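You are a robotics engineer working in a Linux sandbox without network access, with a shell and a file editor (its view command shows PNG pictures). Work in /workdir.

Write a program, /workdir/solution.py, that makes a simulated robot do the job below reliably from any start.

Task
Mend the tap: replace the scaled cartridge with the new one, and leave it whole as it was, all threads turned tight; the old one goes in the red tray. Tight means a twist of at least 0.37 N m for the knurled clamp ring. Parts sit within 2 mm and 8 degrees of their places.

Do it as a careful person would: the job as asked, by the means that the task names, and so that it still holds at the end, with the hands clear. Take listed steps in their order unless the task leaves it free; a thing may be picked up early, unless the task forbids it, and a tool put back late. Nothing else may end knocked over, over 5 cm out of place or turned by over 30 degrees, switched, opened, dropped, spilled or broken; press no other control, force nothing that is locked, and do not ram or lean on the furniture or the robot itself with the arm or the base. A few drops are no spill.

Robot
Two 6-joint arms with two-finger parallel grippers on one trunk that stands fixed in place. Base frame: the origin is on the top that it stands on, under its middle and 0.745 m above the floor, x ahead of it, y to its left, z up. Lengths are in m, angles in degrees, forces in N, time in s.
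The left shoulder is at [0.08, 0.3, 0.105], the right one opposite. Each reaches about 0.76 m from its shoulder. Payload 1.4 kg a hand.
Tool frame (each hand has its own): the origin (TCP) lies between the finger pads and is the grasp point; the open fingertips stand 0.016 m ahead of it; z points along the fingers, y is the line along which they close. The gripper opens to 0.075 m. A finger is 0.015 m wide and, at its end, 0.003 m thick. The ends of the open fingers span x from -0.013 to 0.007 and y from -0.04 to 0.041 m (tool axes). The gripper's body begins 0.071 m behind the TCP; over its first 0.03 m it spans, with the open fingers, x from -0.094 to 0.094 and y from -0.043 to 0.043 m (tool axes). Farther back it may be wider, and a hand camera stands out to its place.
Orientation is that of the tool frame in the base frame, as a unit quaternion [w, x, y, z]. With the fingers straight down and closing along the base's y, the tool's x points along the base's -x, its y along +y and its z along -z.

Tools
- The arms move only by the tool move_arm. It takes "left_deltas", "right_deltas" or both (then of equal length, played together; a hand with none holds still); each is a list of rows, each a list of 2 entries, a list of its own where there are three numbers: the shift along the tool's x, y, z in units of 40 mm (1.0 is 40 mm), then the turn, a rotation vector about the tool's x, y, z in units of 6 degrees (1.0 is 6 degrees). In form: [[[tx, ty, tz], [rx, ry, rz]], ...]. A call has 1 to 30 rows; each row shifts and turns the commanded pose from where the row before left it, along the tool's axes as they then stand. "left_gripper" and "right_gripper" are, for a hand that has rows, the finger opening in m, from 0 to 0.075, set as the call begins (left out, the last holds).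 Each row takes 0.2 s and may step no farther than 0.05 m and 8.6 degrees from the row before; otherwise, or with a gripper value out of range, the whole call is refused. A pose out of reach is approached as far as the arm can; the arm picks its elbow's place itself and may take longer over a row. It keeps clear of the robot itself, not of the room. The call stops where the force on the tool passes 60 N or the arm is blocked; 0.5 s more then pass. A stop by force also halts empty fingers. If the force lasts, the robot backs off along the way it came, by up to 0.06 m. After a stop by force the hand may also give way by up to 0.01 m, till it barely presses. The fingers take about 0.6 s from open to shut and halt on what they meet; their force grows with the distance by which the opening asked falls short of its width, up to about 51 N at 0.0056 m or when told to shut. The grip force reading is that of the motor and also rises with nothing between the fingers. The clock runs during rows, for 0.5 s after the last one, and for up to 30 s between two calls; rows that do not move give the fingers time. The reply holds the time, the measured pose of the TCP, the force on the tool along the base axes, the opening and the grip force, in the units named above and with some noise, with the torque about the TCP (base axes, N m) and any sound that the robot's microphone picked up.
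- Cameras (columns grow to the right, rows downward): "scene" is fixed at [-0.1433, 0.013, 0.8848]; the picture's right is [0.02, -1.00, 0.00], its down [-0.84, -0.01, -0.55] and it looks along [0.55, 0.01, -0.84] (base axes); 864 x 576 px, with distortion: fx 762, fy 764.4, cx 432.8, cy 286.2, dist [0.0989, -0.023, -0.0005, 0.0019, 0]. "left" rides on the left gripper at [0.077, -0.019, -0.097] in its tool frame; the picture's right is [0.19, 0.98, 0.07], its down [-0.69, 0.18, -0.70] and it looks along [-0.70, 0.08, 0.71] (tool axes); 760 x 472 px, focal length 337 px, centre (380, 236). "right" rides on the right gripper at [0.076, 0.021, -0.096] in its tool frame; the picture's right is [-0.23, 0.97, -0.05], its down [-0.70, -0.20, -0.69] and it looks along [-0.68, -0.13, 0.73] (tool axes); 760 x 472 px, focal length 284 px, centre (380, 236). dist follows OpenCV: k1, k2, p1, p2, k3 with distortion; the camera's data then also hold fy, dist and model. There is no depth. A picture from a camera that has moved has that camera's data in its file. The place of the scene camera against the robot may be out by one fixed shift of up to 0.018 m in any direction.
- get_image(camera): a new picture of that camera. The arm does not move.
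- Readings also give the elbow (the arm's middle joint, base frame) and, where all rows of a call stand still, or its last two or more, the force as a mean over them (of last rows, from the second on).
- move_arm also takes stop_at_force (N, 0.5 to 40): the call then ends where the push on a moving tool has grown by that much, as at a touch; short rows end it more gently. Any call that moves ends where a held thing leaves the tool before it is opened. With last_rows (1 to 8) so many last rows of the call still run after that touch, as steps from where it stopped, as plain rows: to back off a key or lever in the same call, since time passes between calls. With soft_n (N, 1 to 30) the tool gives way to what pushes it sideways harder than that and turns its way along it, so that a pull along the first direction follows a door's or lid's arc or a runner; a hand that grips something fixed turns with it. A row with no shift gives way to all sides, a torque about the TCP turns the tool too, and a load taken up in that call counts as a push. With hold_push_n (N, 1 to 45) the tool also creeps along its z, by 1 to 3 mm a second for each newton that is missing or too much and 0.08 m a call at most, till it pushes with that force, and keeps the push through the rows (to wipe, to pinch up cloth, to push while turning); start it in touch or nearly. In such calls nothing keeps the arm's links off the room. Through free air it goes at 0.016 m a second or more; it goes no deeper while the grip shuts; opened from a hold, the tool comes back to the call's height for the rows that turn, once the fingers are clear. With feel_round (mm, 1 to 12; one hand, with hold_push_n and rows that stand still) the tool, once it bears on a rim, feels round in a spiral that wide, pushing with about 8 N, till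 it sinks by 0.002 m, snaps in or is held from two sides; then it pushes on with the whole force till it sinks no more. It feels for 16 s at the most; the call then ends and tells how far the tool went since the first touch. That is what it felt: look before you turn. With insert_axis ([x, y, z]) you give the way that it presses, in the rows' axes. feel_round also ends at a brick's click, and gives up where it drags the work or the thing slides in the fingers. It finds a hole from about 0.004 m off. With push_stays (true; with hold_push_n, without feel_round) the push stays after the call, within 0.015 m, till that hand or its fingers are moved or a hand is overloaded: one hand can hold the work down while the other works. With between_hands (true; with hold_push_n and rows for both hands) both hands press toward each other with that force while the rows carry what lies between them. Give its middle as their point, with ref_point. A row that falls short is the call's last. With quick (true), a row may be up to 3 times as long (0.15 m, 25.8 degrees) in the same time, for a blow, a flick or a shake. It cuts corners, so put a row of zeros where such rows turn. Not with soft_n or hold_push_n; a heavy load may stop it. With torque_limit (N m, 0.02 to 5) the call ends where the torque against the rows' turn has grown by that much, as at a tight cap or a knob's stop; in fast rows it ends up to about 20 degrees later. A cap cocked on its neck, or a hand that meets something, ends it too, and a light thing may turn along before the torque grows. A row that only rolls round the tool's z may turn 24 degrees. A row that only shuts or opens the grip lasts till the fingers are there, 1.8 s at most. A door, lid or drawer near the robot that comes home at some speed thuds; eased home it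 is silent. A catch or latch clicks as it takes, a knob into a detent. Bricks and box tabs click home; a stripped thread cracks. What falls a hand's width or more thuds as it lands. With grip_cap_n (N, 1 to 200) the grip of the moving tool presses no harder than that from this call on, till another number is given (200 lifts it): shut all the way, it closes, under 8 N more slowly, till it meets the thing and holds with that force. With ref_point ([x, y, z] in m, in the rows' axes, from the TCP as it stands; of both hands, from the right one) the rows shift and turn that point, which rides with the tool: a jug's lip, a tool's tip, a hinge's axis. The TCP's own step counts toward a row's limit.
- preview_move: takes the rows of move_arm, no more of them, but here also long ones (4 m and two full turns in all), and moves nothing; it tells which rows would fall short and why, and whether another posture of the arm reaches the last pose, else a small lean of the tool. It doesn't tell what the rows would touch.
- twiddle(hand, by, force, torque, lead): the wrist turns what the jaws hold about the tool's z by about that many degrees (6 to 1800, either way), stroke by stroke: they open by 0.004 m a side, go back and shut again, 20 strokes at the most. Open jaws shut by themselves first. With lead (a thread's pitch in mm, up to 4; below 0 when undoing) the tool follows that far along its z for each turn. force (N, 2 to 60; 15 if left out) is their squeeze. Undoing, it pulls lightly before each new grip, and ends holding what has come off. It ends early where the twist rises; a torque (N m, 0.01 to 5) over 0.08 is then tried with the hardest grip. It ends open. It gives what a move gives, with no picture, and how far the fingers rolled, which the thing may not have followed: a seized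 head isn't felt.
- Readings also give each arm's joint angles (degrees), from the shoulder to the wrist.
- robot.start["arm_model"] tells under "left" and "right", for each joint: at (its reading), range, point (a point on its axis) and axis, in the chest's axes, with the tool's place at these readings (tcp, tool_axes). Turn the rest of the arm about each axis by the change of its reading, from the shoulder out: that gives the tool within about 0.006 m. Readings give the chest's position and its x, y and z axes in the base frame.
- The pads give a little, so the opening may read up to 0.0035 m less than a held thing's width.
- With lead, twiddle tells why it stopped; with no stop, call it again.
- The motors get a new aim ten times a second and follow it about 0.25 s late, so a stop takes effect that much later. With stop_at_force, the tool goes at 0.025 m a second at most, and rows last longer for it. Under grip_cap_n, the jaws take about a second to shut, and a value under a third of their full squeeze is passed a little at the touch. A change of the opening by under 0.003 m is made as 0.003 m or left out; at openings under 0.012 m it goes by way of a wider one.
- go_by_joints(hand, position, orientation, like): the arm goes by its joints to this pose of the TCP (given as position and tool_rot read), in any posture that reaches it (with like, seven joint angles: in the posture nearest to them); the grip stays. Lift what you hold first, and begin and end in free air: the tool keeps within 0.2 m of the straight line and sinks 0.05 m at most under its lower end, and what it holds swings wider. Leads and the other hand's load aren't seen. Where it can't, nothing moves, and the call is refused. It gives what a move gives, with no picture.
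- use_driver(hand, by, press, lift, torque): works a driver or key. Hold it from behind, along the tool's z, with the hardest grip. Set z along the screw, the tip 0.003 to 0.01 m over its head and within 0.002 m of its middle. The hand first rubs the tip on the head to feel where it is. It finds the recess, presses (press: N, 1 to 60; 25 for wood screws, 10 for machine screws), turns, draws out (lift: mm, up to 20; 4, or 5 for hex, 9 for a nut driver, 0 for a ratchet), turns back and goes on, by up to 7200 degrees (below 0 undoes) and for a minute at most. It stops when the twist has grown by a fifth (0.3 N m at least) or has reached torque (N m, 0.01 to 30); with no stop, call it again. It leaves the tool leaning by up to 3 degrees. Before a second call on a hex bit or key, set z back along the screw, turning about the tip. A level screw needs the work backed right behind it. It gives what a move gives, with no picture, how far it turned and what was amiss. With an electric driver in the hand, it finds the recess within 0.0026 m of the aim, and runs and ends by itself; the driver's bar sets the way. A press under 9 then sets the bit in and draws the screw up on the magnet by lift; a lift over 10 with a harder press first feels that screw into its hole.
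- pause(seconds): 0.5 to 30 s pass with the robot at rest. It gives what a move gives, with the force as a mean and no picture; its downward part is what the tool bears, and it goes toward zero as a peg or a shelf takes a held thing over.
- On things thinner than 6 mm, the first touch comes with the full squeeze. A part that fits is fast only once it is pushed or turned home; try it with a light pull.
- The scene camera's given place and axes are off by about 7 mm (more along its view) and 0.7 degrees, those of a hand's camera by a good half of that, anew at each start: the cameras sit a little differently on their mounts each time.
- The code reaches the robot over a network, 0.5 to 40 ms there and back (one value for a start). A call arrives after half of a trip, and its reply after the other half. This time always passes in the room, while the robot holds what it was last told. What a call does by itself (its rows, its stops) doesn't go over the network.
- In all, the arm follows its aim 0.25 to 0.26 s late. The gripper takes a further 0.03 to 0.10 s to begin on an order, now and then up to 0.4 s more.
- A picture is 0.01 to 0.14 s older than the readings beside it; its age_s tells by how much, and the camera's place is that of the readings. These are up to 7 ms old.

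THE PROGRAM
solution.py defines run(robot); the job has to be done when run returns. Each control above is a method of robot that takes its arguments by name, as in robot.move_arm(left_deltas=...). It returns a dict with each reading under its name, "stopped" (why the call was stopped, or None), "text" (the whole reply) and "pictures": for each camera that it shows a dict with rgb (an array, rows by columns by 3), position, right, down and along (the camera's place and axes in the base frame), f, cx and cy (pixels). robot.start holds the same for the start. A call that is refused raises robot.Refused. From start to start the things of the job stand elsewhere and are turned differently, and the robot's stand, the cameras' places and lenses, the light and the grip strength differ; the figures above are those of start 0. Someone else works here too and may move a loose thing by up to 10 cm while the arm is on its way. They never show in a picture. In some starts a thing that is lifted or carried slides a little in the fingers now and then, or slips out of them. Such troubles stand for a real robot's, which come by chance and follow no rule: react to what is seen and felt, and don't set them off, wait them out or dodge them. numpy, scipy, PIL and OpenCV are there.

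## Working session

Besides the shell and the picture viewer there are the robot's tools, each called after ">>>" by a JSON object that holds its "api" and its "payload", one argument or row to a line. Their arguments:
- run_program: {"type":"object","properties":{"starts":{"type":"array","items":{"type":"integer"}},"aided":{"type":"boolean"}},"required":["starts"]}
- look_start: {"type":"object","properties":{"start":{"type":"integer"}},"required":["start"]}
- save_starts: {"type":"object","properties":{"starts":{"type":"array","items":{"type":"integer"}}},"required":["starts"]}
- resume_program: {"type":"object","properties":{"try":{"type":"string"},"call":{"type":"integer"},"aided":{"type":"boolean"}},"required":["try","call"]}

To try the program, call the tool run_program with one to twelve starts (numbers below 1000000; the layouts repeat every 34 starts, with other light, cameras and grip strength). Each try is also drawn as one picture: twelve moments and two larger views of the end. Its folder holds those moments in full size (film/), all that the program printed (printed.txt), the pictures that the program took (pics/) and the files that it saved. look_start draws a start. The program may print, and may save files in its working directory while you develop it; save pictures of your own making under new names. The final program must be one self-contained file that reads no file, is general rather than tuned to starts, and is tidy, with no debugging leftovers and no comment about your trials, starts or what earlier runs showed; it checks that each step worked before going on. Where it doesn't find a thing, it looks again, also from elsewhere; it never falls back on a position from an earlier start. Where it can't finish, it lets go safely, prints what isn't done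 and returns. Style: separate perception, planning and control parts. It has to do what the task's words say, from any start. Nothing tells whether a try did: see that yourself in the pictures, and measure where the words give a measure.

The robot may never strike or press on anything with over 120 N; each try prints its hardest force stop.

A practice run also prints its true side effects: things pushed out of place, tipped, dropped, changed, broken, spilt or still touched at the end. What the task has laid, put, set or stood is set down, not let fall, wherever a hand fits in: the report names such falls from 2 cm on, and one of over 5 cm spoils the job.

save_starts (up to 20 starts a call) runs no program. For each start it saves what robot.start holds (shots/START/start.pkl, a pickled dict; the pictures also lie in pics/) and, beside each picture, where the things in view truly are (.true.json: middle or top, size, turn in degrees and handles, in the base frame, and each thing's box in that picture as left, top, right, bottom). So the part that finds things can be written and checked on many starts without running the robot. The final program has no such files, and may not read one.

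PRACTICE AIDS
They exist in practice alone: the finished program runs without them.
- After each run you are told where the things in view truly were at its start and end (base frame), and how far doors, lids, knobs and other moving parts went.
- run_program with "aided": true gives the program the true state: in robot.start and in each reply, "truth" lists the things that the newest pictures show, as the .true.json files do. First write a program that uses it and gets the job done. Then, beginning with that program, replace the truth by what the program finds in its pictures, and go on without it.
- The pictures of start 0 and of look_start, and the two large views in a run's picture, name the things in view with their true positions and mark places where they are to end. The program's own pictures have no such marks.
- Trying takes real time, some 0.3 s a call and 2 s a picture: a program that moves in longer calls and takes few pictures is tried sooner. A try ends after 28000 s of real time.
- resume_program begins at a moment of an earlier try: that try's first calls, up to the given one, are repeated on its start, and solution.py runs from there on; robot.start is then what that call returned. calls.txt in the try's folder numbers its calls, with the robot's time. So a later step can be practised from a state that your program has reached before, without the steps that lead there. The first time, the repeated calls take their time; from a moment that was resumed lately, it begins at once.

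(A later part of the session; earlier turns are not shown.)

```bash
cd /workdir && cat src/h_plan.py src/i_control.py
```

```text
# ======================================================================================
# Planning: where to grip, to look and to put things down, and how to get there
# ======================================================================================

MAST = Lathe([(0, 0), (55, 0), (55, 900), (0, 900)])


def raised(T, height, back=0.0):
    """A tool pose lifted, and drawn back toward the side of its camera."""
    T = np.array(T)
    T[..., :3, 3] += unit(T[..., :3, 0] * [1, 1, 0]) * back + UP * height
    return T


def lookout(grip):
    """From where the hand's camera sees what is to be gripped."""
    return raised(grip, 45 * MM, 25 * MM)


def grid(half, step):
    """Points on a level square around the origin."""
    marks = np.arange(-round(half / step), round(half / step) + 1) * step
    return np.array([(x, y, 0) for x in marks for y in marks], float)


def shortfall(value, wanted):
    """A cost that is one where the value is zero, and zero where it is as great as wanted."""
    return np.maximum(1 - value / wanted, 0) ** 2


def cheapest(options, costs, purpose):
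    best = int(np.argmin(costs))
    if not np.isfinite(costs[best]):
        raise Trouble("no reachable pose to " + purpose)
    return options[best]


class Planner:
    LEAN = 22 * DEG  # the usual lean of the tool, at which the wedge of a finger points straight down
    TURNED = 2.0  # what it costs to put a round part back turned otherwise than it was

    def __init__(self, world):
        self.world = world

    def gap(self, points, ignore=()):
        """How far points are from the things that no hand holds."""
        gaps = MAST.distance(points)
        for thing in self.world.things:
            if self.world.known(thing) and thing not in ignore and thing.parent not in self.world.hands:
                for solid in thing.model.bulk:
                    gaps = np.minimum(gaps, solid.distance(apply(inverse(thing.place @ solid.frame), points)))
        return gaps

    def clearance(self, hand, joints, opening=None, ignore=(), travelling=False):
        """How near an arm comes to anything in each posture. In travel its load and fingertips count in full."""
        held = self.world.held_by(hand)
        load = apply(held.pose, held.model.hull) if held and travelling else np.zeros((0, 3))
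        middles, radii = hand.balls(joints, opening, load=load)
        trunk, wrist = len(hand.bulk.trunk), hand.bulk.first_of_hand - 2

        def between(first, first_radii, second, second_radii):
            return (length(first[:, :, None] - second[:, None]) - first_radii[:, None] - second_radii).min((1, 2))

        other_middles, other_radii = next(other for other in self.world.hands if other is not hand).balls()
        as_read = hand.balls(joints - hand.offsets, opening, load=load)[0]
        above = middles[..., 2] - radii - self.world.table.position[2] - Tray.FLOOR
        return np.min([(self.gap(middles[:, trunk:], ignore) - radii[trunk:]).min(1),
                       above[:, trunk:][:, travelling | (radii[trunk:] > 5 * MM)].min(1),
                       between(middles[:, trunk:], radii[trunk:], other_middles[None], other_radii) - 12 * MM,
                       2 * (between(as_read[:, :trunk], radii[:trunk], as_read[:, wrist:], radii[wrist:]) - 11 * MM)], 0)

    def cost(self, hand, targets, opening=None, ignore=()):
        """How awkward each tool pose is; infinite where it cannot be taken."""
        joints, short = hand.readings_for(targets)
        margin = np.minimum(hand.chain.margin(joints), (joints[:, 2] - hand.chain.low[2]) / 3 - 3 * DEG)
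        costs = np.full(len(joints), np.inf)
        fine = np.flatnonzero((short < 0.3 * MM) & (margin > 2 * DEG))
        if len(fine):
            clearance = self.clearance(hand, joints[fine], opening, ignore)
            costs[fine] = (2 * shortfall(margin[fine], 10 * DEG) + 0.2 * joints[fine, 5] ** 2
                           + np.where(clearance > 2 * MM, 4 * shortfall(clearance, 25 * MM), np.inf))
        return costs.reshape(np.shape(targets)[:-2])

    def route(self, hand, target, opening=None):
        """Joint readings along a clear way to a tool pose."""
        (goal,), (short,) = hand.readings_for(target)
        if short > 1 * MM or hand.chain.margin(goal) < 0:
            raise Trouble("a pose is out of reach")

        def detour(joints, height, inward):
            T = hand.chain.forward(joints)
            away = (T[:3, 3] - hand.chain.foot) * [1, 1, 0]
            T = pose(UP * height + unit(away) * np.clip(0.27 - length(away), -inward, inward)) @ T
            return hand.chain.solve(T, joints, 2 * DEG, 0.03)[0][0] if height or inward else joints

        def rated(corners):
            way = np.vstack([np.linspace(a, b, int(np.abs(b - a).max() / (4 * DEG)) + 2)
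                             for a, b in zip(corners, corners[1:])])
            gone = np.r_[0, np.cumsum(np.abs(np.diff(way, axis=0)) @ [0.3, 0.2, 0.2, 0.1, 0.1, 0.08])]
            clearance = self.clearance(hand, way, opening, travelling=True)
            wanted = np.min([clearance[0] + 0.15 * gone, clearance[-1] + 0.15 * (gone[-1] - gone), 0 * gone + 0.028], 0)
            return np.max(wanted - clearance), gone[-1], way

        heights = (0, 0.04, 0.09, 0.15)
        ways = [rated([hand.joints, goal])]
        for first, last, inward in sorted(itertools.product(heights, heights, (0, 0.1)), key=sum)[1:]:
            if ways[-1][0] < 4 * MM:
                break
            ways.append(rated([hand.joints, detour(hand.joints, first, inward), detour(goal, last, inward), goal]))
        return min(ways, key=lambda way: max(way[0], 4 * MM) + 0.01 * way[1])[2]

    def rest(self, hand, outward=20 * DEG):
        """A raised pose, turned away from the other arm."""
        direction = outward * np.sign(hand.chain.foot[1])
        return pose(hand.chain.foot) @ turn(z=direction) @ shift(0.25, 0, 0.2) @ leaning(0, self.LEAN)

    def viewpoint(self, hand, point, distance, leans=(0, 12, 24), ignore=(), directions=lambda angle: 0 * angle):
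        """A tool pose whose camera sees a point past the fingertips. directions gives a cost for each direction."""
        ray = np.array([-np.sin(22 * DEG), 0, np.cos(22 * DEG)])
        angles, leans, shares = (np.array(list(itertools.product(range(0, 360, 15), leans, (1, 0.8)))) * [DEG, DEG, 1]).T
        options = np.array([pose(point) @ leaning(angle, lean) @ pose(-hand.camera.pose[:3, 3] - share * distance * ray)
                            for angle, lean, share in zip(angles, leans, shares)])
        sights = point - (options[:, None, :3, :3] @ ray) * np.linspace(0.03, distance, 10)[:, None]
        blocked = np.clip(1 - self.gap(sights, ignore).min(1) / 0.02, 0, 2)
        return cheapest(options, self.cost(hand, options, OPEN) + 3 * blocked + directions(angles) - 4 * shares,
                        "look from")

    def hold(self, hand):
        """Where the shut fingers press on the tap's plate, rolled so that the hand stays low."""
        tap = self.world.tap
        outward = bearing(tap.position - hand.chain.foot)
        other = bearing(tap.position - self.world.left.chain.foot)
        choices = np.array(list(itertools.product(range(-40, 41, 10), (46, 52), (90, -90)))) * DEG
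        options = [pose(tap.position + UP * PLATE_TOP) @ turn(z=outward + aside) @ shift(-41 * MM) @ leaning(0, lean)
                   @ turn(z=roll) @ inverse(FINGERTIP) for aside, lean, roll in choices]
        costs = self.cost(hand, [T @ shift(z=-25 * MM) for T in options], 0.0)
        costs += self.cost(hand, options, 0.0, self.world.members(tap)) + 2 * np.cos(outward + choices[:, 0] - other)
        return cheapest(options, costs + 3 * choices[:, 0] ** 2 - 4 * choices[:, 1] - 0.3 * choices[:, 2], "hold the tap")

    def on_tap(self):
        return [thing for thing in self.world.things if self.world.tap in (thing, thing.parent)]

    def cost_on_tap(self, part, grips):
        """What it costs the left hand to slide a part on or off the tap with each of the grips."""
        seated = self.world.tap.place @ shift(z=part.model.seat) @ np.array(grips)
        costs = sum(self.cost(self.world.left, shift(z=height) @ seated, part.model.width + 0.02, self.on_tap())
                    for height in (0, part.model.lift + 15 * MM))
        return np.where((seated[..., 2, 0] < -0.15) & (seated[..., 2, 2] < -0.7), costs, np.inf)

    def cost_to_pick(self, hand, part, grips):
        targets = part.place @ np.array(grips)
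        ignore = self.on_tap() if part.parent is self.world.tap else [part]
        opening = min(part.model.width + 0.02, OPEN)
        return (self.cost(hand, targets, opening, ignore)
                + 0.5 * self.cost(hand, lookout(targets), OPEN, ignore))

    def grips(self, part, leans):
        """The grips of a part by lean and direction, as they are taken and as they end up, and a cost for each."""
        model, leans = part.model, np.array(leans) * DEG
        taken, final = (np.array([[model.grip(direction, lean) for direction in directions] for lean in leans])
                        for directions in (model.directions, model.squared(model.directions)))
        askew = np.abs(model.directions - model.squared(model.directions))
        return taken, final, 6 * (leans[:, None] - self.LEAN) ** 2 + askew * (200 if part.seated else 12)

    def grip_to_remove(self, hand, part):
        grips, _, costs = self.grips(part, (14, 22, 30, 38))
        costs = costs + self.cost_to_pick(hand, part, grips)
        if part.parent is self.world.tap:
            costs += self.cost_on_tap(part, grips)
        return cheapest(grips.reshape(-1, 4, 4), costs.ravel(), "grip the " + part.name)

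    def grip_to_fit(self, hand, part):
        """A grip for a standing part, if possible one with which it can go on the tap."""
        grips, final, costs = self.grips(part, (-26, -14, -2, 6, 14, 22, 30, 40))
        later = self.cost_on_tap(part, final)
        if not part.model.period:
            later = np.minimum(later, later.min(1, keepdims=True) + self.TURNED)
        costs = costs + np.minimum(later, 10) + self.cost_to_pick(hand, part, grips)
        return cheapest(grips.reshape(-1, 4, 4), costs.ravel(), "grip the " + part.name)

    def fitting_turn(self, part):
        """By how much a held part is best turned against the tap, or None if it cannot go on as it is held."""
        angles = np.zeros(1) if part.model.period else part.model.directions
        costs = self.cost_on_tap(part, [turn(z=angle) @ inverse(part.pose) for angle in angles])
        costs += self.TURNED * (angles != 0)
        return angles[np.argmin(costs)] if np.isfinite(costs.min()) and part.parent is self.world.left else None

    def stroke(self, longest=170 * DEG):
        """The lean, and the lowest and highest direction, between which the left hand can turn the ring."""
        ring, hand, step = self.world.ring, self.world.left, 5 * DEG
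        ahead = bearing(-apply(inverse(self.world.tap.place), hand.chain.foot))
        angles = ahead + np.arange(-19, 20) * step
        options = []
        for lean in (16 * DEG, self.LEAN, 28 * DEG):
            grips = np.array([ring.model.grip(angle, lean) for angle in angles])
            costs = self.cost(hand, self.world.tap.place @ shift(z=ring.model.seat + 10 * MM) @ grips, OPEN,
                              self.on_tap())
            for first, last in itertools.combinations(range(len(angles)), 2):
                if 5 <= last - first <= round(longest / step):
                    options.append((costs[first:last + 1].max() - 0.12 * (last - first) + abs(lean - 18 * DEG),
                                    lean, angles[first], angles[last]))
        return cheapest(options, [option[0] for option in options], "turn the ring")[1:]

    def crowding(self, part, points, rim=0.0):
        """What it costs that sets of a part's points come near other things, or near the wall of a tray."""
        room = self.gap(points, [part]).min(1) - rim
        elbow_room = self.gap(points, [part, self.world.grey_tray, self.world.red_tray]).min(1) - rim
        return np.where(room > 7 * MM, 2 * shortfall(room, 25 * MM) + 4 * shortfall(elbow_room, 70 * MM), np.inf)

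    def spots(self, hand, part, grip, positions, position_costs):
        """Upright poses of a part at the given positions, and what each costs with that grip."""
        positions, hull = np.c_[positions[:, :2], self.world.floor(positions)], part.model.hull
        costs = position_costs + self.crowding(part, positions[:, None] + [UP * 5 * MM, UP * 60 * MM],
                                               length(hull[hull[:, 2] < 5 * MM, :2]).max())
        chosen = np.argsort(costs)[:80]
        places = np.array([[pose(p) @ turn(z=angle) for angle in np.arange(18) * 20 * DEG] for p in positions[chosen]])
        costs = costs[chosen, None] + self.cost(hand, places @ grip, min(part.model.width + 0.025, OPEN), [part])
        places, costs = places.reshape(-1, 4, 4), costs.ravel()
        best = np.argsort(costs)[:300]
        places, costs = places[best], costs[best]
        costs += self.crowding(part, np.array([apply(T, hull) for T in places]))
        return places, costs + 0.3 * sum(self.cost(hand, above, OPEN, [part])
                                         for above in (raised(places @ grip, 45 * MM), lookout(places @ grip)))

    def tray_spots(self, hand, part, grip):
        tray = self.world.red_tray
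        positions = apply(tray.place, grid(36 * MM, 12 * MM))
        return self.spots(hand, part, grip, positions, 10 * length(positions - tray.position))

    def parking(self, hand, part, taker):
        """Where to stand a held part until a hand takes it again: between the things, where there is surely table."""
        world, tray, foot = self.world, self.world.grey_tray, taker.chain.foot
        corners = np.vstack([apply(tray.place, grid(1, 1) * [*tray.model.half, 0]),
                             apply(world.tap.place, grid(55 * MM, 55 * MM)), world.left.chain.foot, np.zeros(3)])
        sides, positions = ConvexHull(corners[:, :2]).equations, apply(tray.place, grid(0.48, 16 * MM))
        positions = positions[(positions[:, :2] @ sides[:, :2].T + sides[:, 2]).max(1) < 0]
        costs = sum(7 * np.log(length((positions - user.chain.foot)[:, :2]) / 0.29) ** 2 for user in (hand, taker))
        places, costs = self.spots(hand, part, inverse(part.pose), positions, costs + (world.inside(tray, positions) < 0))
        as_on_tap = heading(world.tap.place) - bearing(world.tap.position - foot) + bearing(places[:, :3, 3] - foot)
        costs -= (1.5 if part.model.period else 0.5) * np.cos(bearing(places[:, :3, 0]) - as_on_tap)
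        return cheapest(places, costs, "put the " + part.name + " down")


# ======================================================================================
# Control of one arm, whose joints are springs with friction
# ======================================================================================

FAST, NEAR, SLOW, CREEP = (0.042, 8.2 * DEG), (0.016, 6 * DEG), (0.004, 2 * DEG), (0.001, 1 * DEG)


class Stopped(Trouble):
    """A move ended before its last row."""


class Dropped(Trouble):
    """What the hand held has left it."""


class Arm:
    """Moves an arm along joint readings. A pace is the longest shift and turn of one row."""
    STIFFNESS = np.array([80.0, 80.0, 80.0, 30.0, 30.0, 10.0])
    FRICTION = np.array([0.1, 0.24, 0.27, 0.22, 0.1, 0.15]) * DEG

    def __init__(self, robot, world, hand, both):
        self.robot, self.world, self.hand, self.side, self.chain = robot, world, hand, hand.side, hand.chain
        self.aim, self.sag, self.way = hand.joints, np.zeros(6), np.zeros(6)
        self.reply, self.both = robot.start, both

    def take(self, reply):
        for arm in self.both:
            arm.reply = reply
            arm.hand.read(reply)

    def holds(self, part):
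        return abs(self.hand.opening - part.model.width) < 3 * MM and self.reply[self.side + "_finger_force"] > 3

    def regain(self):
        """After a stop it is not known what the arm is told, so it is told to stay where it is."""
        self.aim = self.hand.joints
        try:
            self.take(self.robot.go_by_joints(hand=self.side, position=list(self.reply[self.side + "_position"]),
                                              orientation=list(self.reply[self.side + "_tool_rot"]),
                                              like=list(self.reply[self.side + "_joint angles"])))
        except self.robot.Refused:
            pass

    def send(self, aims, opening=None, **options):
        """Plays one row to each aim."""
        poses = self.chain.forward(np.vstack([self.aim, aims]))
        rows = [[(step[:3] / 0.04).tolist(), (step[3:] / (6 * DEG)).tolist()]
                for step in np.round(as_six(inverse(poses[:-1]) @ poses[1:]), 9)]
        if opening is not None:
            options[self.side + "_gripper"] = float(np.clip(opening, 0, OPEN))
        for first in range(0, len(rows), 30):
            self.take(self.robot.move_arm(**{self.side + "_deltas": rows[first:first + 30]}, **options))
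            self.aim = aims[:first + 30][-1]
            problem = self.reply["stopped"] or ("out of reach" in self.reply["text"] and "a pose was out of reach")
            for arm in self.both if problem else ():
                arm.regain()
            held = self.world.held_by(self.hand)
            if held and self.hand.opening < held.model.width - 5 * MM:
                held.lose()
                raise Dropped("the " + held.name + " slipped out of the fingers")
            if problem:
                raise Stopped(str(problem))

    def follow(self, way, lead, pace, **options):
        """Goes along joint readings, with an aim that leads them by so much at the end."""
        way = np.vstack([self.hand.joints, way])

        def rows_needed(joints):
            poses = self.chain.forward(joints)
            steps = as_six(inverse(poses[:-1]) @ poses[1:])
            return np.r_[0, np.cumsum(np.maximum(length(steps[:, :3]) / pace[0], length(steps[:, 3:]) / pace[1]) + 1e-9)]

        share = rows_needed(way)[:, None] / rows_needed(way)[-1]
        aims = np.clip(way + (1 - share) * (self.aim - way[0]) + share * lead,
                       self.chain.low + 0.3 * DEG, self.chain.high - 0.3 * DEG)
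        aims[0] = self.aim
        gone = rows_needed(aims)
        speeds = np.ones(1) if gone[-1] < 0.6 else np.r_[0.7, np.ones(int(np.ceil(max(gone[-1] - 1.1, 0)))), 0.45]
        marks = np.cumsum(speeds) / speeds.sum() * gone[-1]
        self.send(np.array([np.interp(marks, gone, column) for column in aims.T]).T, **options)

    def through(self, targets):
        """The joint readings for a run of true tool poses."""
        joints, short = self.hand.readings_for(targets, self.hand.joints)
        if short.max() > 1 * MM or self.chain.margin(joints[-1]) < -1 * DEG:
            raise Trouble("a pose is out of reach")
        return joints

    def line(self, *targets):
        """The joint readings along straight lines from where the tool is through the targets."""
        return self.through([blend(A, B, share) for A, B in zip((self.hand.place, *targets), targets)
                             for share in np.linspace(0.1, 1, 10)])

    def lead_for(self, way):
        """By how much the aim has to lead so that friction stops each joint at the end of the way."""
        gaps = way[-1] - np.vstack([self.hand.joints, way])
        for joint, column in enumerate(gaps.T):
            clear = column[np.abs(column) > min(0.5 * DEG, np.abs(column).max() * 0.9)]
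            if len(clear) and abs(clear[-1]) > 0.04 * DEG:
                self.way[joint] = np.sign(clear[-1])
        return self.sag + self.way * self.FRICTION

    def move(self, way, pace, **options):
        """Moves through free air, and learns from where the arm comes to rest."""
        self.follow(way, self.lead_for(way), pace, **options)
        self.sag = np.clip(self.sag + 0.3 * np.clip(way[-1] - self.hand.joints, -0.5 * DEG, 0.5 * DEG), -DEG, DEG)

    def slide(self, target, pace=NEAR, **options):
        self.move(self.line(target), pace, **options)

    def settle(self, target, tolerance, tries=2):
        """Corrects the hand's place until it is within the tolerance sideways, and twice that in height."""
        for _ in range(tries):
            if length((target[:3, 3] - self.hand.position) * [1, 1, 0.5]) < tolerance:
                return
            self.slide(target)

    def bear(self, way, force=(0, 0, 0), pace=NEAR, **options):
        """Goes along joint readings and ends up pressing with a force (N, base axes)."""
        slopes = self.chain.slopes(way[-1] + self.hand.offsets)[1]
        self.follow(way, self.lead_for(way) + np.dot(force, slopes[:3]) / self.STIFFNESS, pace, **options)

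    def wind(self, way, limit):
        """Turns along joint readings until the twist has grown by the limit. Tells whether it did."""
        try:
            self.bear(way, pace=FAST, torque_limit=limit)
        except Stopped:
            return True
        return False

    def twist(self):
        """The torque about the vertical that the hand puts on what it holds."""
        return -self.reply[self.side + "_wrist_torque"][2]

    def relax(self):
        self.follow([self.hand.joints], self.sag, FAST)

    def fingers(self, opening, force=200):
        self.send([self.aim], opening, grip_cap_n=force)

    def touch_down(self, target, deepest=20 * MM):
        """Lowers the hand to a pose, and on below it, until something stops it. Tells whether something did."""
        for depth in np.arange(4 * MM, deepest, 4 * MM):
            self.bear(self.line(raised(target, -depth)), pace=SLOW)
            if self.hand.position[2] > target[2, 3] - depth + 2.5 * MM:
                return True
        return False
```

```bash
cd /workdir && cat src/j_job.py
```

```text
# ======================================================================================
# The job
# ======================================================================================

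class Missing(Trouble):
    """A thing is not where it was believed to be."""

    def __init__(self, thing):
        super().__init__("the " + thing.name + " is not where it was")
        self.thing = thing


class Job:
    HOLD_FORCE, PULL_FORCE, TIGHT = 22.0, 36.0, 0.6

    def __init__(self, robot):
        self.robot, self.world = robot, World(robot.start)
        self.plan, self.tap = Planner(self.world), self.world.tap
        self.arms = self.left, self.right = [Arm(robot, self.world, hand) for hand in self.world.hands]
        self.helping = None

    # ---- looking ----

    def view(self, name):
        return View(self.world, name, self.robot.get_image(camera=name)["pictures"][name])

    def look(self, arm, *needed, also=()):
        """Takes a picture with a hand's camera and follows things in it; the needed ones must be there."""
        view = self.view(arm.side)
        for thing in needed:
            if view.follow(thing) is False:
                raise Missing(thing)
        for thing in filter(self.world.known, also):
            view.follow(thing)
        return view

    def spot(self, thing, views, near, radius):
        """Searches pictures for a thing, and tells whether it was found."""
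        for view in views:
            sureness, place = view.search(thing, near, radius)
            if sureness > 0.42:
                self.world.stand(thing, place, doubt((20, 20, 0.7), (0.2, 0.2, 6)))
                if view.follow(thing):
                    return True
                thing.lose()
        return False

    def seek(self, thing, near, radius):
        """Looks for a thing, from more and more places."""
        middle = np.array([0.32, 0.1, 0.0])
        outlooks = [(None, near)] + [(arm, point) for point in (near, middle + [0, 0.2, 0], middle - [0, 0.2, 0])
                                     for arm in self.arms]
        for arm, point in outlooks:
            if arm:
                self.clear_view()
                try:
                    self.travel(arm, self.plan.viewpoint(arm.hand, point * [1, 1, 0], 0.4, (12, 24), [thing]))
                except Trouble:
                    continue
            if self.spot(thing, map(self.view, ["scene"] + ([arm.side] if arm else [])), near, radius):
                return
        raise Trouble("the " + thing.name + " cannot be found")

    def survey(self):
        world = self.world
        for arm in self.arms:
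            View(world, arm.side, self.robot.start["pictures"][arm.side]).check_mount()
        first = View(world, "scene", self.robot.start["pictures"]["scene"])
        middle = np.array([0.32, 0.1, 0.0])
        for thing in (world.tap, world.red_tray, world.new):
            self.spot(thing, [first], middle, 1.0)
        self.clear_view()
        for thing in (world.tap, world.red_tray, world.new):
            if not world.known(thing):
                self.seek(thing, middle, 1.0)
        self.seek(world.grey_tray, world.new.position, 0.2)
        world.new.lose()
        self.seek(world.new, world.new.position, 0.15)
        for arm in self.arms:
            self.travel(arm, self.plan.viewpoint(arm.hand, self.tap.position + UP * 0.07, 0.32, (12, 24, 36),
                                                 self.plan.on_tap()))
            view = self.view(arm.side)
            view.check_mount()
            if not view.follow(self.tap):
                raise Missing(self.tap)
            for thing in (world.new, world.grey_tray, world.red_tray):
                view.follow(thing)

    def find_key(self, part):
        """Finds which way the lug of a standing cartridge points, looking from as many sides as that takes."""
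        headings, used = np.arange(0, 360, 4) * DEG, []
        scores = np.zeros(len(headings))
        for _ in range(4):
            target = self.plan.viewpoint(self.world.left, part.position + UP * 0.035, 0.19, ignore=[part],
                                         directions=lambda a: sum((6 * np.exp(-2 * wrap(a - b) ** 2) for b in used), 0 * a))
            used.append(bearing(-target[:3, 0]))
            self.travel(self.left, target, OPEN)
            scores += self.look(self.left, part).key_scores(part, headings)
            best = headings[np.argmax(scores)]
            part.pose = part.pose @ turn(z=best - heading(part.place))
            part.loosen(doubt(0, (0, 0, 2)))
            if scores.max() - scores[np.abs(wrap(headings - best)) > 25 * DEG].max() > 12:
                return

    # ---- moving about ----

    def travel(self, arm, target, opening=None):
        arm.move(self.plan.route(arm.hand, target, opening), FAST, opening=opening)

    def stop_helping(self):
        if self.helping == "holding":
            self.helping = None
            self.right.relax()
            self.right.slide(raised(self.world.right.place, 0.015) @ shift(z=-0.05))
        self.helping = None

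    def clear_view(self):
        self.stop_helping()
        for arm in (self.right, self.left):
            if length(self.plan.rest(arm.hand)[:3, 3] - arm.hand.position) > 0.03:
                self.travel(arm, self.plan.rest(arm.hand))

    def hold_tap(self):
        """The right hand presses the tap's plate to the table, and stays so."""
        if self.helping == "holding":
            return
        arm = self.right
        spot = inverse(self.tap.place) @ self.plan.hold(arm.hand)
        self.travel(arm, raised(self.tap.place @ spot, 0.02) @ shift(z=-0.07), 0.0)
        self.look(arm, self.tap)
        arm.slide(raised(self.tap.place @ spot, 0.008) @ shift(z=-0.008))
        self.look(arm, self.tap)
        self.helping = "holding"
        if not arm.touch_down(self.tap.place @ spot, 13 * MM):
            raise Missing(self.tap)
        arm.bear([arm.hand.joints], force=-self.HOLD_FORCE * UP)

    def watch_tap(self):
        """The right hand looks at the top of the tap, across the left camera's line of sight."""
        if self.helping != "watching":
            self.stop_helping()
            along = bearing(self.tap.position - self.world.left.chain.foot)
            self.travel(self.right, self.plan.viewpoint(self.world.right, self.tap.position + UP * 0.11, 0.28, (34, 42),
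                                                        self.plan.on_tap(), lambda a: 2 * np.cos(a - along) ** 2), OPEN)
            self.helping = "watching"

    # ---- handling a part ----

    def close_on(self, arm, part):
        """Shuts the fingers, which draw the part to their middle and square it up."""
        arm.fingers(0.0)
        if not arm.holds(part):
            arm.fingers(part.model.width + 0.02)
            raise Trouble("the fingers did not get hold of the " + part.name)
        held = part.within(arm.hand)
        direction = bearing(-inverse(held)[:3, 0])
        if len(part.model.directions) == 4:
            direction -= wrap(direction, np.pi / 2)
        middle = apply(held, UP * (part.model.tips + 8 * MM)) * [1, 0, 1]
        held = (pose(middle) @ inverse(leaning(direction, np.arctan2(-held[0, 2], -held[2, 2])))
                @ shift(z=-part.model.tips - 8 * MM))
        part.attach(arm.hand, held, doubt((0.8, 0.15, 0.8), (0.4, 1.2, 0.4), inverse(held)) + doubt(0, (0, 0, 1.5)))

    def grasp(self, arm, part, choose_grip):
        """Closes in on a part, starting anew whenever it turns out to be elsewhere, and takes hold of it."""
        guide = self.tap if part.seated else part

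        def near(target, tolerance):
            return length((target[:3, 3] - arm.hand.position)[:2]) < tolerance

        for _ in range(6):
            grip = choose_grip(part)
            self.travel(arm, lookout(part.place @ grip), OPEN)
            self.look(arm, guide)
            if not near(lookout(part.place @ grip), 8 * MM):
                continue
            arm.settle(lookout(part.place @ grip), 4 * MM)
            arm.slide(raised(part.place @ grip, 16 * MM), opening=part.model.width + 0.025)
            self.look(arm, guide)
            if near(part.place @ grip, 6 * MM):
                arm.slide(part.place @ grip)
                arm.settle(part.place @ grip, 1.5 * MM)
                if length((part.place @ grip)[:3, 3] - arm.hand.position) < 5 * MM:
                    return self.close_on(arm, part)
            arm.slide(raised(arm.hand.place, 35 * MM))
        raise Trouble("the fingers cannot get round the " + part.name)

    def set_down(self, arm, part, place, guide):
        """Stands a held part at a place, which is kept in its relation to a guiding thing."""
        world, spot = self.world, inverse(guide.place) @ place

        def target():
            there = guide.place @ spot
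            return shift(*there[:2, 3], world.floor(there[:3, 3])) @ turn(z=heading(there)) @ inverse(part.pose)

        self.travel(arm, raised(target(), 45 * MM))
        self.look(arm, guide, also=[part])
        arm.slide(raised(target(), 7 * MM))
        if not arm.touch_down(target()):
            raise Trouble("nothing was felt under the " + part.name)
        there = shift(*part.position[:2], world.floor(part.position)) @ turn(z=heading(part.place))
        world.stand(part, there, doubt((1, 1, 0.5), (0.2, 0.2, 2)), inherited=(1, 1, 0, 0, 0, 1))
        arm.relax()
        arm.fingers(part.model.width + 0.02)
        arm.slide(raised(arm.hand.place, 22 * MM))
        arm.slide(raised(arm.hand.place, 23 * MM, 25 * MM))
        self.look(arm, part)

    def park(self, arm, part):
        self.set_down(arm, part, self.plan.parking(arm.hand, part), self.world.grey_tray)

    def rise_of(self, part):
        return part.within(self.tap)[2, 3] - part.model.seat

    # ---- taking apart ----

    def pull_off(self, part):
        """Pulls straight up, a little harder whenever the part does not come."""
        arm, start, force, risen = self.left, self.world.left.place, 4.0, 0.0
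        while risen < part.model.travel + 3 * MM:
            if force > self.PULL_FORCE:
                arm.relax()
                self.world.seat(part)
                arm.fingers(part.model.width + 0.02)
                raise Trouble("the " + part.name + " does not come off")
            arm.bear(arm.line(raised(start, risen)), force=force * UP)
            before, risen = risen, arm.hand.position[2] - start[2, 3]
            force += 3.0 if risen < before + 3 * MM else 0.0
        arm.slide(raised(start, max(risen, part.model.lift + 15 * MM)))
        self.look(arm, self.tap, also=[part])

    def ring_grip(self, direction, lean, rise):
        return self.tap.place @ shift(z=RING.seat + rise) @ RING.grip(direction, lean)

    def ring_arc(self, first, last, lean, rise, end_rise):
        shares = np.linspace(0, 1, 25)[1:]
        return self.left.through([self.ring_grip(first + s * (last - first), lean, rise + s * (end_rise - rise))
                                  for s in shares])

    def reach_ring(self, direction, lean, rise):
        self.travel(self.left, lookout(self.ring_grip(direction, lean, rise)), OPEN)
        self.look(self.left, self.tap)
        self.left.slide(self.ring_grip(direction, lean, rise + 10 * MM))

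    def grip_ring(self, before, direction, lean, rise, force=200):
        """Swings the open hand round the ring and grips it anew."""
        arm = self.left
        arm.move(self.ring_arc(before, direction, lean, rise + 3 * MM, rise), FAST)
        self.look(arm, self.tap, also=[self.world.ring])
        arm.settle(self.ring_grip(direction, lean, rise), 1.5 * MM)
        arm.fingers(0.0, force)
        if not arm.holds(self.world.ring):
            arm.fingers(OPEN)
            raise Trouble("the fingers did not get hold of the clamp ring")

    def unscrew_ring(self):
        arm, ring = self.left, self.world.ring
        lean, low, high = self.plan.stroke()
        direction, rise = (low + high) / 2, self.rise_of(ring)
        self.reach_ring(direction, lean, rise)
        for _ in range(int(6 * 2 * np.pi / (high - low))):
            ring.attach(self.tap, shift(z=RING.seat + rise), doubt((0.2, 0.2, 1), 0.3))
            self.grip_ring(direction, low, lean, rise)
            after = min(rise + (high - low) * THREAD_LEAD, THREAD_LENGTH)
            arm.bear(self.ring_arc(low, high, lean, rise, after), pace=FAST)
            direction, rise, start = high, after, arm.hand.place
            if rise > 0.6 * THREAD_LENGTH:
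                arm.bear(arm.line(raised(start, 5 * MM)), force=2.5 * UP)
                if arm.hand.position[2] > start[2, 3] + 4.5 * MM:
                    held = inverse(RING.grip(high, lean))
                    ring.attach(arm.hand, held, doubt((0.8, 0.15, 1.2), (0.4, 1.2, 0.4), inverse(held)))
                    arm.move(self.ring_arc(high, (low + high) / 2, lean, rise + 12 * MM, RING.lift + 12 * MM), FAST)
                    self.look(arm, self.tap, also=[ring])
                    return
                arm.relax()
            arm.fingers(RING.width + 0.018)
        raise Trouble("the clamp ring does not come off")

    def take_off(self, part):
        if part.parent is self.tap:
            self.hold_tap()
            if part is self.world.ring:
                self.unscrew_ring()
            else:
                self.grasp(self.left, part, self.plan.grip_to_remove)
                self.pull_off(part)
        if part.parent is self.world.left and part is not self.world.old:
            self.park(self.left, part)

    def discard(self, part):
        tray = self.world.red_tray
        self.stop_helping()
        self.travel(self.right, self.plan.rest(self.world.right), OPEN)
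        place = cheapest(*self.plan.tray_spots(self.world.left, part, inverse(part.pose)), "reach the red tray")
        self.set_down(self.left, part, place, tray)
        if self.world.inside(tray, part.position) < 0.02:
            raise Trouble("the old cartridge is not in the red tray")

    # ---- putting together ----

    def fetch(self, part):
        """Picks a part up so that it can go on the tap, and tells how it is to be turned there."""
        for _ in range(3):
            if part.parent is not self.world.left:
                if part is self.world.new:
                    self.find_key(part)
                self.grasp(self.left, part, self.plan.grip_to_fit)
                self.left.slide(raised(self.world.left.place, 25 * MM))
            angle = self.plan.fitting_turn(part)
            if angle is not None:
                return angle
            self.park(self.left, part)
        raise Trouble("the " + part.name + " cannot be held so that it fits")

    def look_from_both_sides(self, part):
        self.look(self.left, self.tap, also=[part])
        self.look(self.right, also=[self.tap, part])

    def over_seat(self, part, angle, rise, aside=np.eye(4)):
        """The tool's pose with a held part so far above its seat."""
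        return self.tap.place @ shift(z=part.model.seat + rise) @ turn(z=angle) @ aside @ inverse(part.pose)

    def line_up(self, part, angle):
        """Brings a held part over its seat, just short of where it begins to fit."""
        arm, model = self.left, part.model
        self.travel(arm, self.over_seat(part, angle, model.lift + 14 * MM))
        self.look_from_both_sides(part)
        arm.settle(self.over_seat(part, angle, model.lift + 10 * MM), 4 * MM)
        for _ in range(3):
            arm.slide(self.over_seat(part, angle, model.travel + 4 * MM))
            self.look_from_both_sides(part)
            if length(part.within(self.tap)[:2, 3]) < 2 * MM:
                break
        arm.settle(self.over_seat(part, angle, model.travel + 3 * MM), 0.6 * MM)

    def start_on(self, part, angle):
        """Lowers a part until it has begun to fit. If it lands on a rim, it is tipped and drawn over the rim."""
        arm, rim = self.left, part.model.travel
        arm.bear(arm.line(self.over_seat(part, angle, rim - 3 * MM)), force=-2.5 * UP, pace=SLOW)
        tip = (-5 if part is self.world.new else 5) * DEG
        for side in np.array([45, 225, 135]) * DEG:
            if self.rise_of(part) < rim - 2.2 * MM:
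                return

            def tipped(rise, offset, share):
                return self.over_seat(part, angle, rim + rise * MM,
                                      turn(z=side) @ shift(offset * MM) @ turn(y=share * tip) @ turn(z=-side))

            arm.move(arm.line(tipped(4, 0, 0), tipped(4, 3, 1)), SLOW)
            arm.bear(arm.line(tipped(-1, 3, 1)), force=-3.0 * UP, pace=SLOW)
            arm.bear(arm.line(tipped(-1, -4, 1), tipped(-2, -3.5, 0), tipped(-3, 0, 0)), force=-3.0 * UP, pace=CREEP)

    def push_home(self, part, hardest):
        """Pushes straight down, harder whenever the part does not go on."""
        arm, start, first, force = self.left, self.world.left.place, self.rise_of(part), 4.0
        while force <= hardest:
            before = self.rise_of(part)
            arm.bear(arm.line(raised(start, max(before - 5 * MM, 0) - first)), force=-force * UP, pace=(0.008, 3 * DEG))
            force += 4.0 if self.rise_of(part) > before - 3 * MM else 0.0
        arm.relax()

    def let_go_on_tap(self, part):
        part.attach(self.tap, part.within(self.tap), doubt((2, 2, 3), 2.5))
        self.left.fingers(part.model.width + 0.02)
        self.back_off(part)

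    def back_off(self, part):
        self.left.slide(raised(self.world.left.place, 22 * MM))
        self.left.slide(raised(self.world.left.place, 15 * MM, 25 * MM), opening=OPEN)
        self.look_from_both_sides(part)

    def confirm_seated(self, part):
        there = part.within(self.tap)
        if (self.rise_of(part) > 1.3 * MM or length(there[:2, 3]) > 2.5 * MM or tilt(there) > 4 * DEG
                or (part.model.period and abs(heading(there)) > 6 * DEG)):
            raise Trouble("the " + part.name + " does not sit in its place")
        self.world.seat(part)

    def tighten_ring(self, before, direction, lean):
        """Twists the ring with the hardest grip, a little more each time. Tells whether it stood the twist."""
        arm, twists = self.left, []
        self.grip_ring(before, direction, lean, 0)
        for step in np.arange(1, 11) * 2.2 * DEG:
            arm.bear(arm.line(self.ring_grip(direction - step, lean, 0)))
            twists.append(-arm.twist())
            if twists[-1] > self.TIGHT or (len(twists) > 3 and max(twists) < 0.15):
                break
        arm.relax()
        arm.fingers(RING.width + 0.018)
        return max(twists) > 0.75 * self.TIGHT

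    def screw_on_ring(self):
        """Runs the ring down with a grip so light that it slips when the ring is home, then tightens it."""
        arm, ring = self.left, self.world.ring
        self.hold_tap()
        lean, low, high = self.plan.stroke()
        direction = middle = (low + high) / 2
        rise = min(self.rise_of(ring), THREAD_LENGTH)
        self.reach_ring(direction, lean, rise)
        for _ in range(int(6 * 2 * np.pi / (high - low))):
            self.grip_ring(direction, high, lean, rise, 22)
            after = max(rise - (high - low) * THREAD_LEAD, 0)
            snug = arm.wind(self.ring_arc(high, low, lean, rise, after), 0.2)
            direction, rise = middle + wrap(bearing(-arm.hand.within(self.tap)[:3, 0]) - middle), after
            arm.fingers(RING.width + 0.018)
            ring.attach(self.tap, shift(z=RING.seat + rise), doubt((0.2, 0.2, 1), 0.3))
            if snug:
                if self.tighten_ring(direction, middle, lean):
                    return self.back_off(ring)
                direction = middle
        raise Trouble("the clamp ring does not get tight")

    def put_on(self, part, hardest):
        angle = self.fetch(part)
        self.watch_tap()
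        self.line_up(part, angle)
        self.start_on(part, angle)
        self.push_home(part, hardest)
        self.let_go_on_tap(part)
        if part is self.world.ring:
            self.screw_on_ring()
        self.confirm_seated(part)

    # ---- the whole job ----

    def steps(self):
        world = self.world
        return [("find the tap, the trays and the new cartridge", self.survey),
                ("take off the lever", self.take_off, world.lever),
                ("take off the dome", self.take_off, world.dome),
                ("unscrew the clamp ring", self.take_off, world.ring),
                ("pull out the old cartridge", self.take_off, world.old),
                ("put the old cartridge in the red tray", self.discard, world.old),
                ("fit the new cartridge", self.put_on, world.new, 32),
                ("screw the clamp ring tight", self.put_on, world.ring, 4),
                ("put on the dome", self.put_on, world.dome, 16),
                ("put on the lever", self.put_on, world.lever, 36)]

    def attempt(self, action, *arguments):
        action(*arguments)

    def withdraw(self):
        self.clear_view()


def run(robot):
    job = Job(robot)
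    steps = job.steps()
    try:
        while steps:
            job.attempt(*steps[0][1:])
            steps.pop(0)
        print("The tap is mended.")
    except (Trouble, robot.Refused) as trouble:
        print("Stopped:", trouble)
        print("Not done:", "; ".join(step[0] for step in steps))
    job.withdraw()
```

```bash
cd /workdir && cat tools/debug.py tools/snap.py; cat ex.py; cat tools/t_plan.py; cat tools/s.sh; ls tools runs
```

```text
import pickle, time, traceback, base64, zlib, functools
class D:
    calls=0; clock=0; depth=0; out=None; truth=None; job=None; looks=None; cpu=0; fits=[]
def say(*a):
    D.out.write('%4d %5.0f '%(D.calls,D.clock)+'  '*D.depth+' '.join(str(x) for x in a)+'\n'); D.out.flush()
class Proxy:
    def __init__(s,robot,start): s.r=robot; s.Refused=robot.Refused; s.start=start
    def __getattr__(s,name):
        def call(**k):
            D.calls+=1
            try: r=getattr(s.r,name)(**k)
            except s.r.Refused as e:
                say('!! REFUSED',name,str(e)[:200]); raise
            D.clock=r.get('clock',D.clock)
            if r.get('truth'): D.truth=r['truth']
            if name=='get_image':
                c=k['camera']; p=dict(r['pictures'][c]); p['png']=cv2.imencode('.png',np.asarray(p.pop('rgb'),np.uint8))[1]
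                pickle.dump(dict(call=D.calls,cam=c,pic=p,state=snapshot(D.job.world),truth=r.get('truth')),D.looks); D.looks.flush()
            else:
                side=k.get('hand') or ('left' if 'left_deltas' in k else 'right')
                odd=[l for l in r['text'].split('\n') if l.strip() and not l.startswith(('clock','left','right','chest'))]
                say('.',name[:4],side[0],len(k.get(side+'_deltas',[])),{a:b for a,b in k.items() if a not in ('hand','position','orientation','like') and 'deltas' not in a} or '',
                    f1(np.array(r[side+'_position'])*1000),'w%.1f'%(r[side+'_gripper_width']*1000),'g%.0f'%r[side+'_finger_force'],'F',f1(r[side+'_wrist_force'],0),'Tz%.2f'%r[side+'_wrist_torque'][2],
                    ('!! '+str(r['stopped'])) if r['stopped'] else '',('## '+' | '.join(odd)[:250]) if odd else '')
            return r
        return call
def nm(a):
    return getattr(a,'name',None) or getattr(a,'side',None) or getattr(a,'__name__',None) or ('%.4g'%a if isinstance(a,(int,float)) else a if isinstance(a,str) else '_')
def dump():
    j=D.job
    pickle.dump(dict(world=snapshot(j.world),start=D.start,arms=[{k:v for k,v in vars(a).items() if isinstance(v,(np.ndarray,float,int,bool))} for a in j.arms],
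       job={k:v for k,v in vars(j).items() if isinstance(v,(str,float,int,bool,type(None),np.ndarray,set))},calls=D.calls),open('state_%d.pkl'%D.calls,'wb'))
def traced(cls,name):
    f=getattr(cls,name)
    @functools.wraps(f)
    def g(self,*a,**k):
        if name in ('attempt','screw_on_ring','line_up','start_on','tighten_ring','fetch'): dump()
        say('>'+name,*[nm(x) for x in a]); D.depth+=1
        try: return f(self,*a,**k)
        except Trouble as e:
            if not getattr(e,'said',0): say('!! TROUBLE',type(e).__name__,e); e.said=1
            raise
        finally: D.depth-=1
    setattr(cls,name,g)
for c_ in Job.__mro__[:-1]:
    for n_,f_ in list(vars(c_).items()):
        if callable(f_) and not n_.startswith('_') and n_ not in ('view','look','rise_of','over_seat','ring_grip','ring_arc','steps','travel','look_from_both_sides','direction_of_hand'): traced(c_,n_)
_best_fit=best_fit
def best_fit(*a,**k):
    f=_best_fit(*a,**k); D.fits=D.fits[-3:]+[f]; return f
_follow=View.follow
def follow(self,thing,*a,**k):
    w=self.world; D.fits=[]; cam=[n for n,c in w.cameras.items() if c is self.camera][0]; before=thing.within(self.camera)
    r=_follow(self,thing,*a,**k); extra=''
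    if thing.parent in w.hands: extra+=' held'+six(thing.pose@turn(z=bearing(-inverse(thing.pose)[:3,0]))@turn(y=np.pi))
    if thing is not w.tap and w.known(w.tap) and length(thing.within(w.tap)[:2,3])<0.02:
        extra+=' ontap'+six(shift(z=-thing.model.seat)@thing.within(w.tap)@turn(z=0 if thing.model.period else -heading(thing.within(w.tap))))
        A,B=true_place(D.truth,'tap'),true_place(D.truth,thing.name)
        if A is not None and B is not None: extra+=' TRUE'+six(shift(z=-thing.model.seat)@inverse(A)@B,0)
    else:
        B=true_place(D.truth,thing.name)
        if B is not None and thing.parent not in w.hands: extra+=' err'+f1(np.r_[(thing.position-B[:3,3])*1000,wrap(heading(thing.place)-heading(B),thing.model.period or 1e-9)/DEG],0)
    say('see',cam[0],thing.name,r,'/'.join('%.2f'%f.support for f in D.fits),'n%d'%(D.fits[0].count if D.fits else 0),'d'+six(inverse(before)@thing.within(self.camera)),extra); return r
View.follow=follow
_search=View.search
def search(self,thing,*a,**k):
    r=_search(self,thing,*a,**k); say('search',[n for n,c in self.world.cameras.items() if c is self.camera][0],thing.name,'%.2f'%r[0],six(r[1],0) if r[1] is not None else ''); return r
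View.search=search
_key=View.key_scores
def key_scores(self,part,h):
    s=_key(self,part,h); b=h[np.argmax(s)]; B=true_place(D.truth,part.name)
    say('key %.0f'%(b/DEG),'%.1f'%s.max(),'next %.1f'%s[np.abs(wrap(h-b))>25*DEG].max(),'true %.0f'%(heading(B)/DEG%360) if B is not None else ''); return s
View.key_scores=key_scores
_bear=Arm.bear
def bear(self,way,*a,**k):
    try: return _bear(self,way,*a,**k)
    finally:
        w=self.world; h=w.held_by(self.hand)
        say('  bear',f1(k['force'],0) if 'force' in k else '','miss',six(pose(matrix=self.hand.place[:3,:3])@inverse(self.chain.forward(way[-1]))@self.chain.forward(self.hand.joints)@pose(matrix=self.hand.place[:3,:3].T)),
            ('ontap'+six(shift(z=-h.model.seat)@h.within(w.tap)@turn(z=0 if h.model.period else -heading(h.within(w.tap))))) if h and length(h.within(w.tap)[:2,3])<0.02 else '')
Arm.bear=bear
_send=Arm.send
def send(self,aims,*a,**k):
    rec=dict(side=self.side,aim0=self.aim.copy(),q0=self.hand.joints.copy(),aims=np.array(aims),by=[f.name for f in traceback.extract_stack()[-9:-1] if f.name!='g'],held=nm(self.world.held_by(self.hand) or ''),sag=self.sag.copy())
    try: return _send(self,aims,*a,**k)
    finally: pickle.dump(dict(rec,q=self.hand.joints.copy(),call=D.calls,F=self.reply[self.side+'_wrist_force'],T=self.reply[self.side+'_wrist_torque']),D.moves); D.moves.flush()
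Arm.send=send
_init=Job.__init__
def init(self,robot):
    _init(self,robot); D.job=self
    if RESUME:
        restore(self.world,RESUME['world']); vars(self).update(RESUME['job'])
        for a,d in zip(self.arms,RESUME['arms']): vars(a).update(d); a.take(robot.r.start)
Job.__init__=init
_steps=Job.steps
def steps(self):
    s=_steps(self)
    return (eval(FIRST,globals(),dict(j=self,w=self.world)) if FIRST else [])+s[SKIP:LAST]
Job.steps=steps
_run=run
def run(robot):
    global RESUME
    RESUME=pickle.loads(zlib.decompress(base64.b64decode(RESUME))) if isinstance(RESUME,str) else RESUME
    D.out=open('say.txt','w'); D.looks=open('looks.pkl','wb'); D.moves=open('moves.pkl','wb'); D.calls=RESUME['calls'] if RESUME else 0; D.truth=robot.start.get('truth')
    start=RESUME['start'] if RESUME else robot.start
    D.start=dict(start,pictures={c:dict(p,rgb=np.zeros((4,4,3),np.uint8)) for c,p in start['pictures'].items()})
    pickle.dump(start,D.looks); t0=time.process_time()
    try: _run(Proxy(robot,start))
    except Exception: say('!! CRASH',traceback.format_exc()); print(traceback.format_exc()[-500:])
    dump(); say('END cpu %.0f'%(time.process_time()-t0))


# ---------------- development only: state snapshots ----------------
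def snapshot(world):
    F=world.filter.frames
    return dict(cov=world.filter.covariance.copy(),frames=[dict(pose=f.pose.copy(),parent=F.index(f.parent) if f.parent else None,
        **{k:(np.copy(getattr(f,k)) if isinstance(getattr(f,k),np.ndarray) else getattr(f,k)) for k in ('seated','errors','joints','opening') if hasattr(f,k)}) for f in F])
def restore(world,s):
    F=world.filter.frames; n=len(s['cov']); world.filter.covariance[:n,:n]=s['cov']
    for f,d in zip(F,s['frames']):
        for k,v in d.items(): setattr(f,k,(F[v] if v is not None else None) if k=='parent' else (np.copy(v) if isinstance(v,np.ndarray) else v))
TRUE_NAMES={'tap':'spare basin mixer','grey tray':'grey spares tray','red tray':'red tray','old cartridge':'scaled cartridge','new cartridge':'new cartridge','clamp ring':'clamp ring','dome':'dome cover','lever':'mixer lever','leaflet':'mixer leaflet'}
TRUE_OFFS={'spare basin mixer':32,'new cartridge':1.7,'scaled cartridge':1.7,'mixer lever':33.4,'mixer leaflet':-22.5}
def true_place(tr,name):
    for t in tr or []:
        if TRUE_NAMES.get(name,name) in t['name'] and 'foot_top_z' in t:
            return shift(*t['centre'][:2],t['foot_top_z'][0])@turn(z=t['yaw']*DEG)@shift(y=TRUE_OFFS.get(t['name'],0)*MM)
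def f1(v,n=1): return '['+' '.join('%.*f'%(n,x) for x in np.ravel(v))+']'
def six(T,n=1):
    s=as_six(T); return f1(np.r_[s[:3]*1000,s[3:]/DEG],n)
def ex(j):
    w=j.world; L,R=j.arms; part=w.dome; angle=5.934; rim=part.model.travel
    R.regain(); L.regain()
    j.hold_tap()
    L.regain(); say('right force after left go_by_joints',L.reply['right_wrist_force'])
    R.regain(); R.bear([w.right.joints],force=-22*UP)
    rng=np.random.default_rng(0)
    for k in range(10):
        L.slide(j.over_seat(part,angle,rim+5*MM)); j.look(L,j.tap,also=[part])
        side=rng.uniform(0,6.28); a=rng.uniform(0,6.28); E=shift(1.5*MM*np.cos(a),1.5*MM*np.sin(a)); tip=(5,8)[k%2]*DEG
        say('TRIAL side %.0f err dir rel %.0f tip %.0f'%(side/DEG,wrap(a-side)/DEG,tip/DEG))
        def tipped(rise, offset, share):
            return j.over_seat(part, angle, rim + rise * MM, E@turn(z=side) @ shift(offset * MM) @ turn(y=share * tip) @ turn(z=-side))
        d=(j.tap.place@turn(z=angle+side))[:3,0]
        L.move(L.line(tipped(5,3,1)),NEAR)
        L.bear(L.line(tipped(-1,3,1)),force=-2*UP,pace=SLOW)
        L.bear(L.line(tipped(-3,-1,1)),force=-3*UP-4*d,pace=SLOW)
        L.bear(L.line(tipped(-6,0,0)),force=-3*UP-2*d,pace=SLOW)
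        say('RESULT rise %.1f'%(j.rise_of(part)/MM))
        L.relax()
        L.slide(j.over_seat(part,angle,rim+5*MM))
        if j.rise_of(part)<rim: j.pull_off(part)
    Job.withdraw=lambda s:None
exec(open('/workdir/tools/dev.py').read())
def put(h,T,w=None):
    h.joints=h.readings_for(T)[0][0]; h.correct(np.zeros(12))
    if w is not None: h.opening=w
def desc(h,T):
    return '%d/%d'%(wrap(bearing(-T[:3,0])-bearing(T[:3,3]-h.chain.foot))/DEG,round(np.arcsin(-T[2,0])/DEG))
for s in eval(sys.argv[1]):
    W=World(start(s)); T=truth(s); P=Planner(W); o=[]; t0=time.time(); L,R=W.hands
    if 'new cartridge' not in T: continue
    W.table.pose=shift(z=T['spare basin mixer']['foot_top_z'][0])
    for th,n in ((W.tap,'spare basin mixer'),(W.grey_tray,'grey spares tray'),(W.red_tray,'red tray'),(W.new,'new cartridge'),(W.leaflet,'mixer leaflet')): W.stand(th,true_pose(T[n]),doubt(1,1))
    worst=[]
    def go(h,X,w=None):
        way=P.route(h,X,w); c=P.clearance(h,way,w,travelling=True); worst.append(int(c.min()*1000)); put(h,X,w)
    try:
        go(L,P.rest(L)); go(R,P.rest(R))
        for h in (L,R): go(h,P.viewpoint(h,W.tap.position+UP*0.07,0.32,(12,24,36),P.on_tap()))
        H=P.hold(R); go(R,raised(H,0.02)@shift(z=-0.07),0); put(R,H,0); o.append('hold %d/%d/%d'%(wrap(bearing(H[:3,2])-bearing(W.tap.position-R.chain.foot))/DEG,180-tilt(H)/DEG,R.joints[5]/DEG))
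        for p in (W.lever,W.dome,W.ring,W.old):
            if p is W.ring:
                lean,a,b=P.stroke(); ah=bearing(-apply(inverse(W.tap.place),L.chain.foot)); o.append('stroke %d:%d..%d'%(round(lean/DEG),round((a-ah)/DEG),round((b-ah)/DEG))); g=RING.grip((a+b)/2,lean)
            else: g=P.grip_to_remove(L,p)
            G=p.place@g; go(L,lookout(G),OPEN); put(L,raised(G,p.model.lift+0.015),p.model.width); p.attach(L,inverse(g),doubt(1,1)); o.append(p.name[:3]+' '+desc(L,G))
            if L.chain.margin(L.joints)<DEG: o.append('LIFT!')
            if p is W.old:
                put(R,raised(H,0.015)@shift(z=-0.05)); go(R,P.rest(R),OPEN); pl,c=P.tray_spots(L,p,g); X=cheapest(pl,c,'tray'); o.append('c%.1f off%d'%(c.min(),length(X[:2,3]-W.red_tray.position[:2])*1000))
            else: X=P.parking(L,p,L)
            go(L,raised(X@g,0.045)); W.stand(p,X,doubt(1,1)); put(L,lookout(X@g)); o.append(('>T' if W.inside(W.grey_tray,X[:3,3])<0 else '>r')+'%d %s'%(length((X[:3,3]-L.chain.foot)[:2])*100,desc(L,X@g)))
        go(L,P.viewpoint(L,W.new.position+UP*0.035,0.19,ignore=[W.new]),OPEN)
        for p in (W.new,W.ring,W.dome,W.lever):
            g=P.grip_to_fit(L,p); G=p.place@g; go(L,lookout(G),OPEN); put(L,raised(G,0.025),p.model.width); p.attach(L,inverse(g),doubt(1,1)); a=P.fitting_turn(p)
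            if p is W.new:
                o.append('new r%d '%(length((G[:3,3]-L.chain.foot)[:2])*100)+desc(L,G))
                if a is None:
                    X=P.parking(L,p,L); W.stand(p,X,doubt(1,1)); g=P.grip_to_fit(L,p); p.attach(L,inverse(g),doubt(1,1)); a=P.fitting_turn(p); o.append('REGRIP')
                H=P.hold(R); go(R,raised(H,0.02)@shift(z=-0.07),0); put(R,H,0)
            X=W.tap.place@shift(z=p.model.seat+p.model.lift+0.014)@turn(z=a)@g; go(L,X); o.append('>'+desc(L,X)); W.seat(p)
    except Trouble as e: o.append('TROUBLE '+str(e))
    print(s,*o,'minclr',min(worst),np.argmin(worst),'%.0fs'%(time.time()-t0),flush=True)
#!/bin/bash
# s.sh RUN FROM TO [grep]
awk -v a=${2:-0} -v b=${3:-99999} '$1>=a && $1<=b' /workdir/runs/$1/say.txt | grep -E -- "${4:-.}" | sed -E "s/ +/ /g; s/\{'grip_cap_n': 200, /{/; s/'(left|right)_gripper': ([0-9.]{1,5})[0-9]*/\2/; s/^ ?([0-9]+) [0-9]+ /\1 /; s/-0\.0 /0 /g; s/ 0\.0 / 0 /g; s/\. move //; s/ True / /" | cut -c1-${W:-170}
runs:
003_start0
004_start0
005_start1
005_start10
005_start13
005_start3
005_start4
005_start7
006_start0
007_start0
008_start0
009_start0
010_start0
011_start0
012_start0
013_start0
014_start0
015_start0
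016_start0
016_start13
016_start3
016_start7
017_start0
017_start2
017_start3
017_start4
018_start0
018_start2
018_start3
018_start5
019_start0
019_start2
019_start3
019_start5
020_start10
020_start2
020_start3
020_start9
021_start2
022_start3

tools:
calset.py
debug.py
dev.py
ed.py
kin.py
last.py
mont.py
s.sh
short.sh
snap.py
t_find.py
t_leaf.py
t_plan.py
x2.py
xlib.py
zoom.py
```

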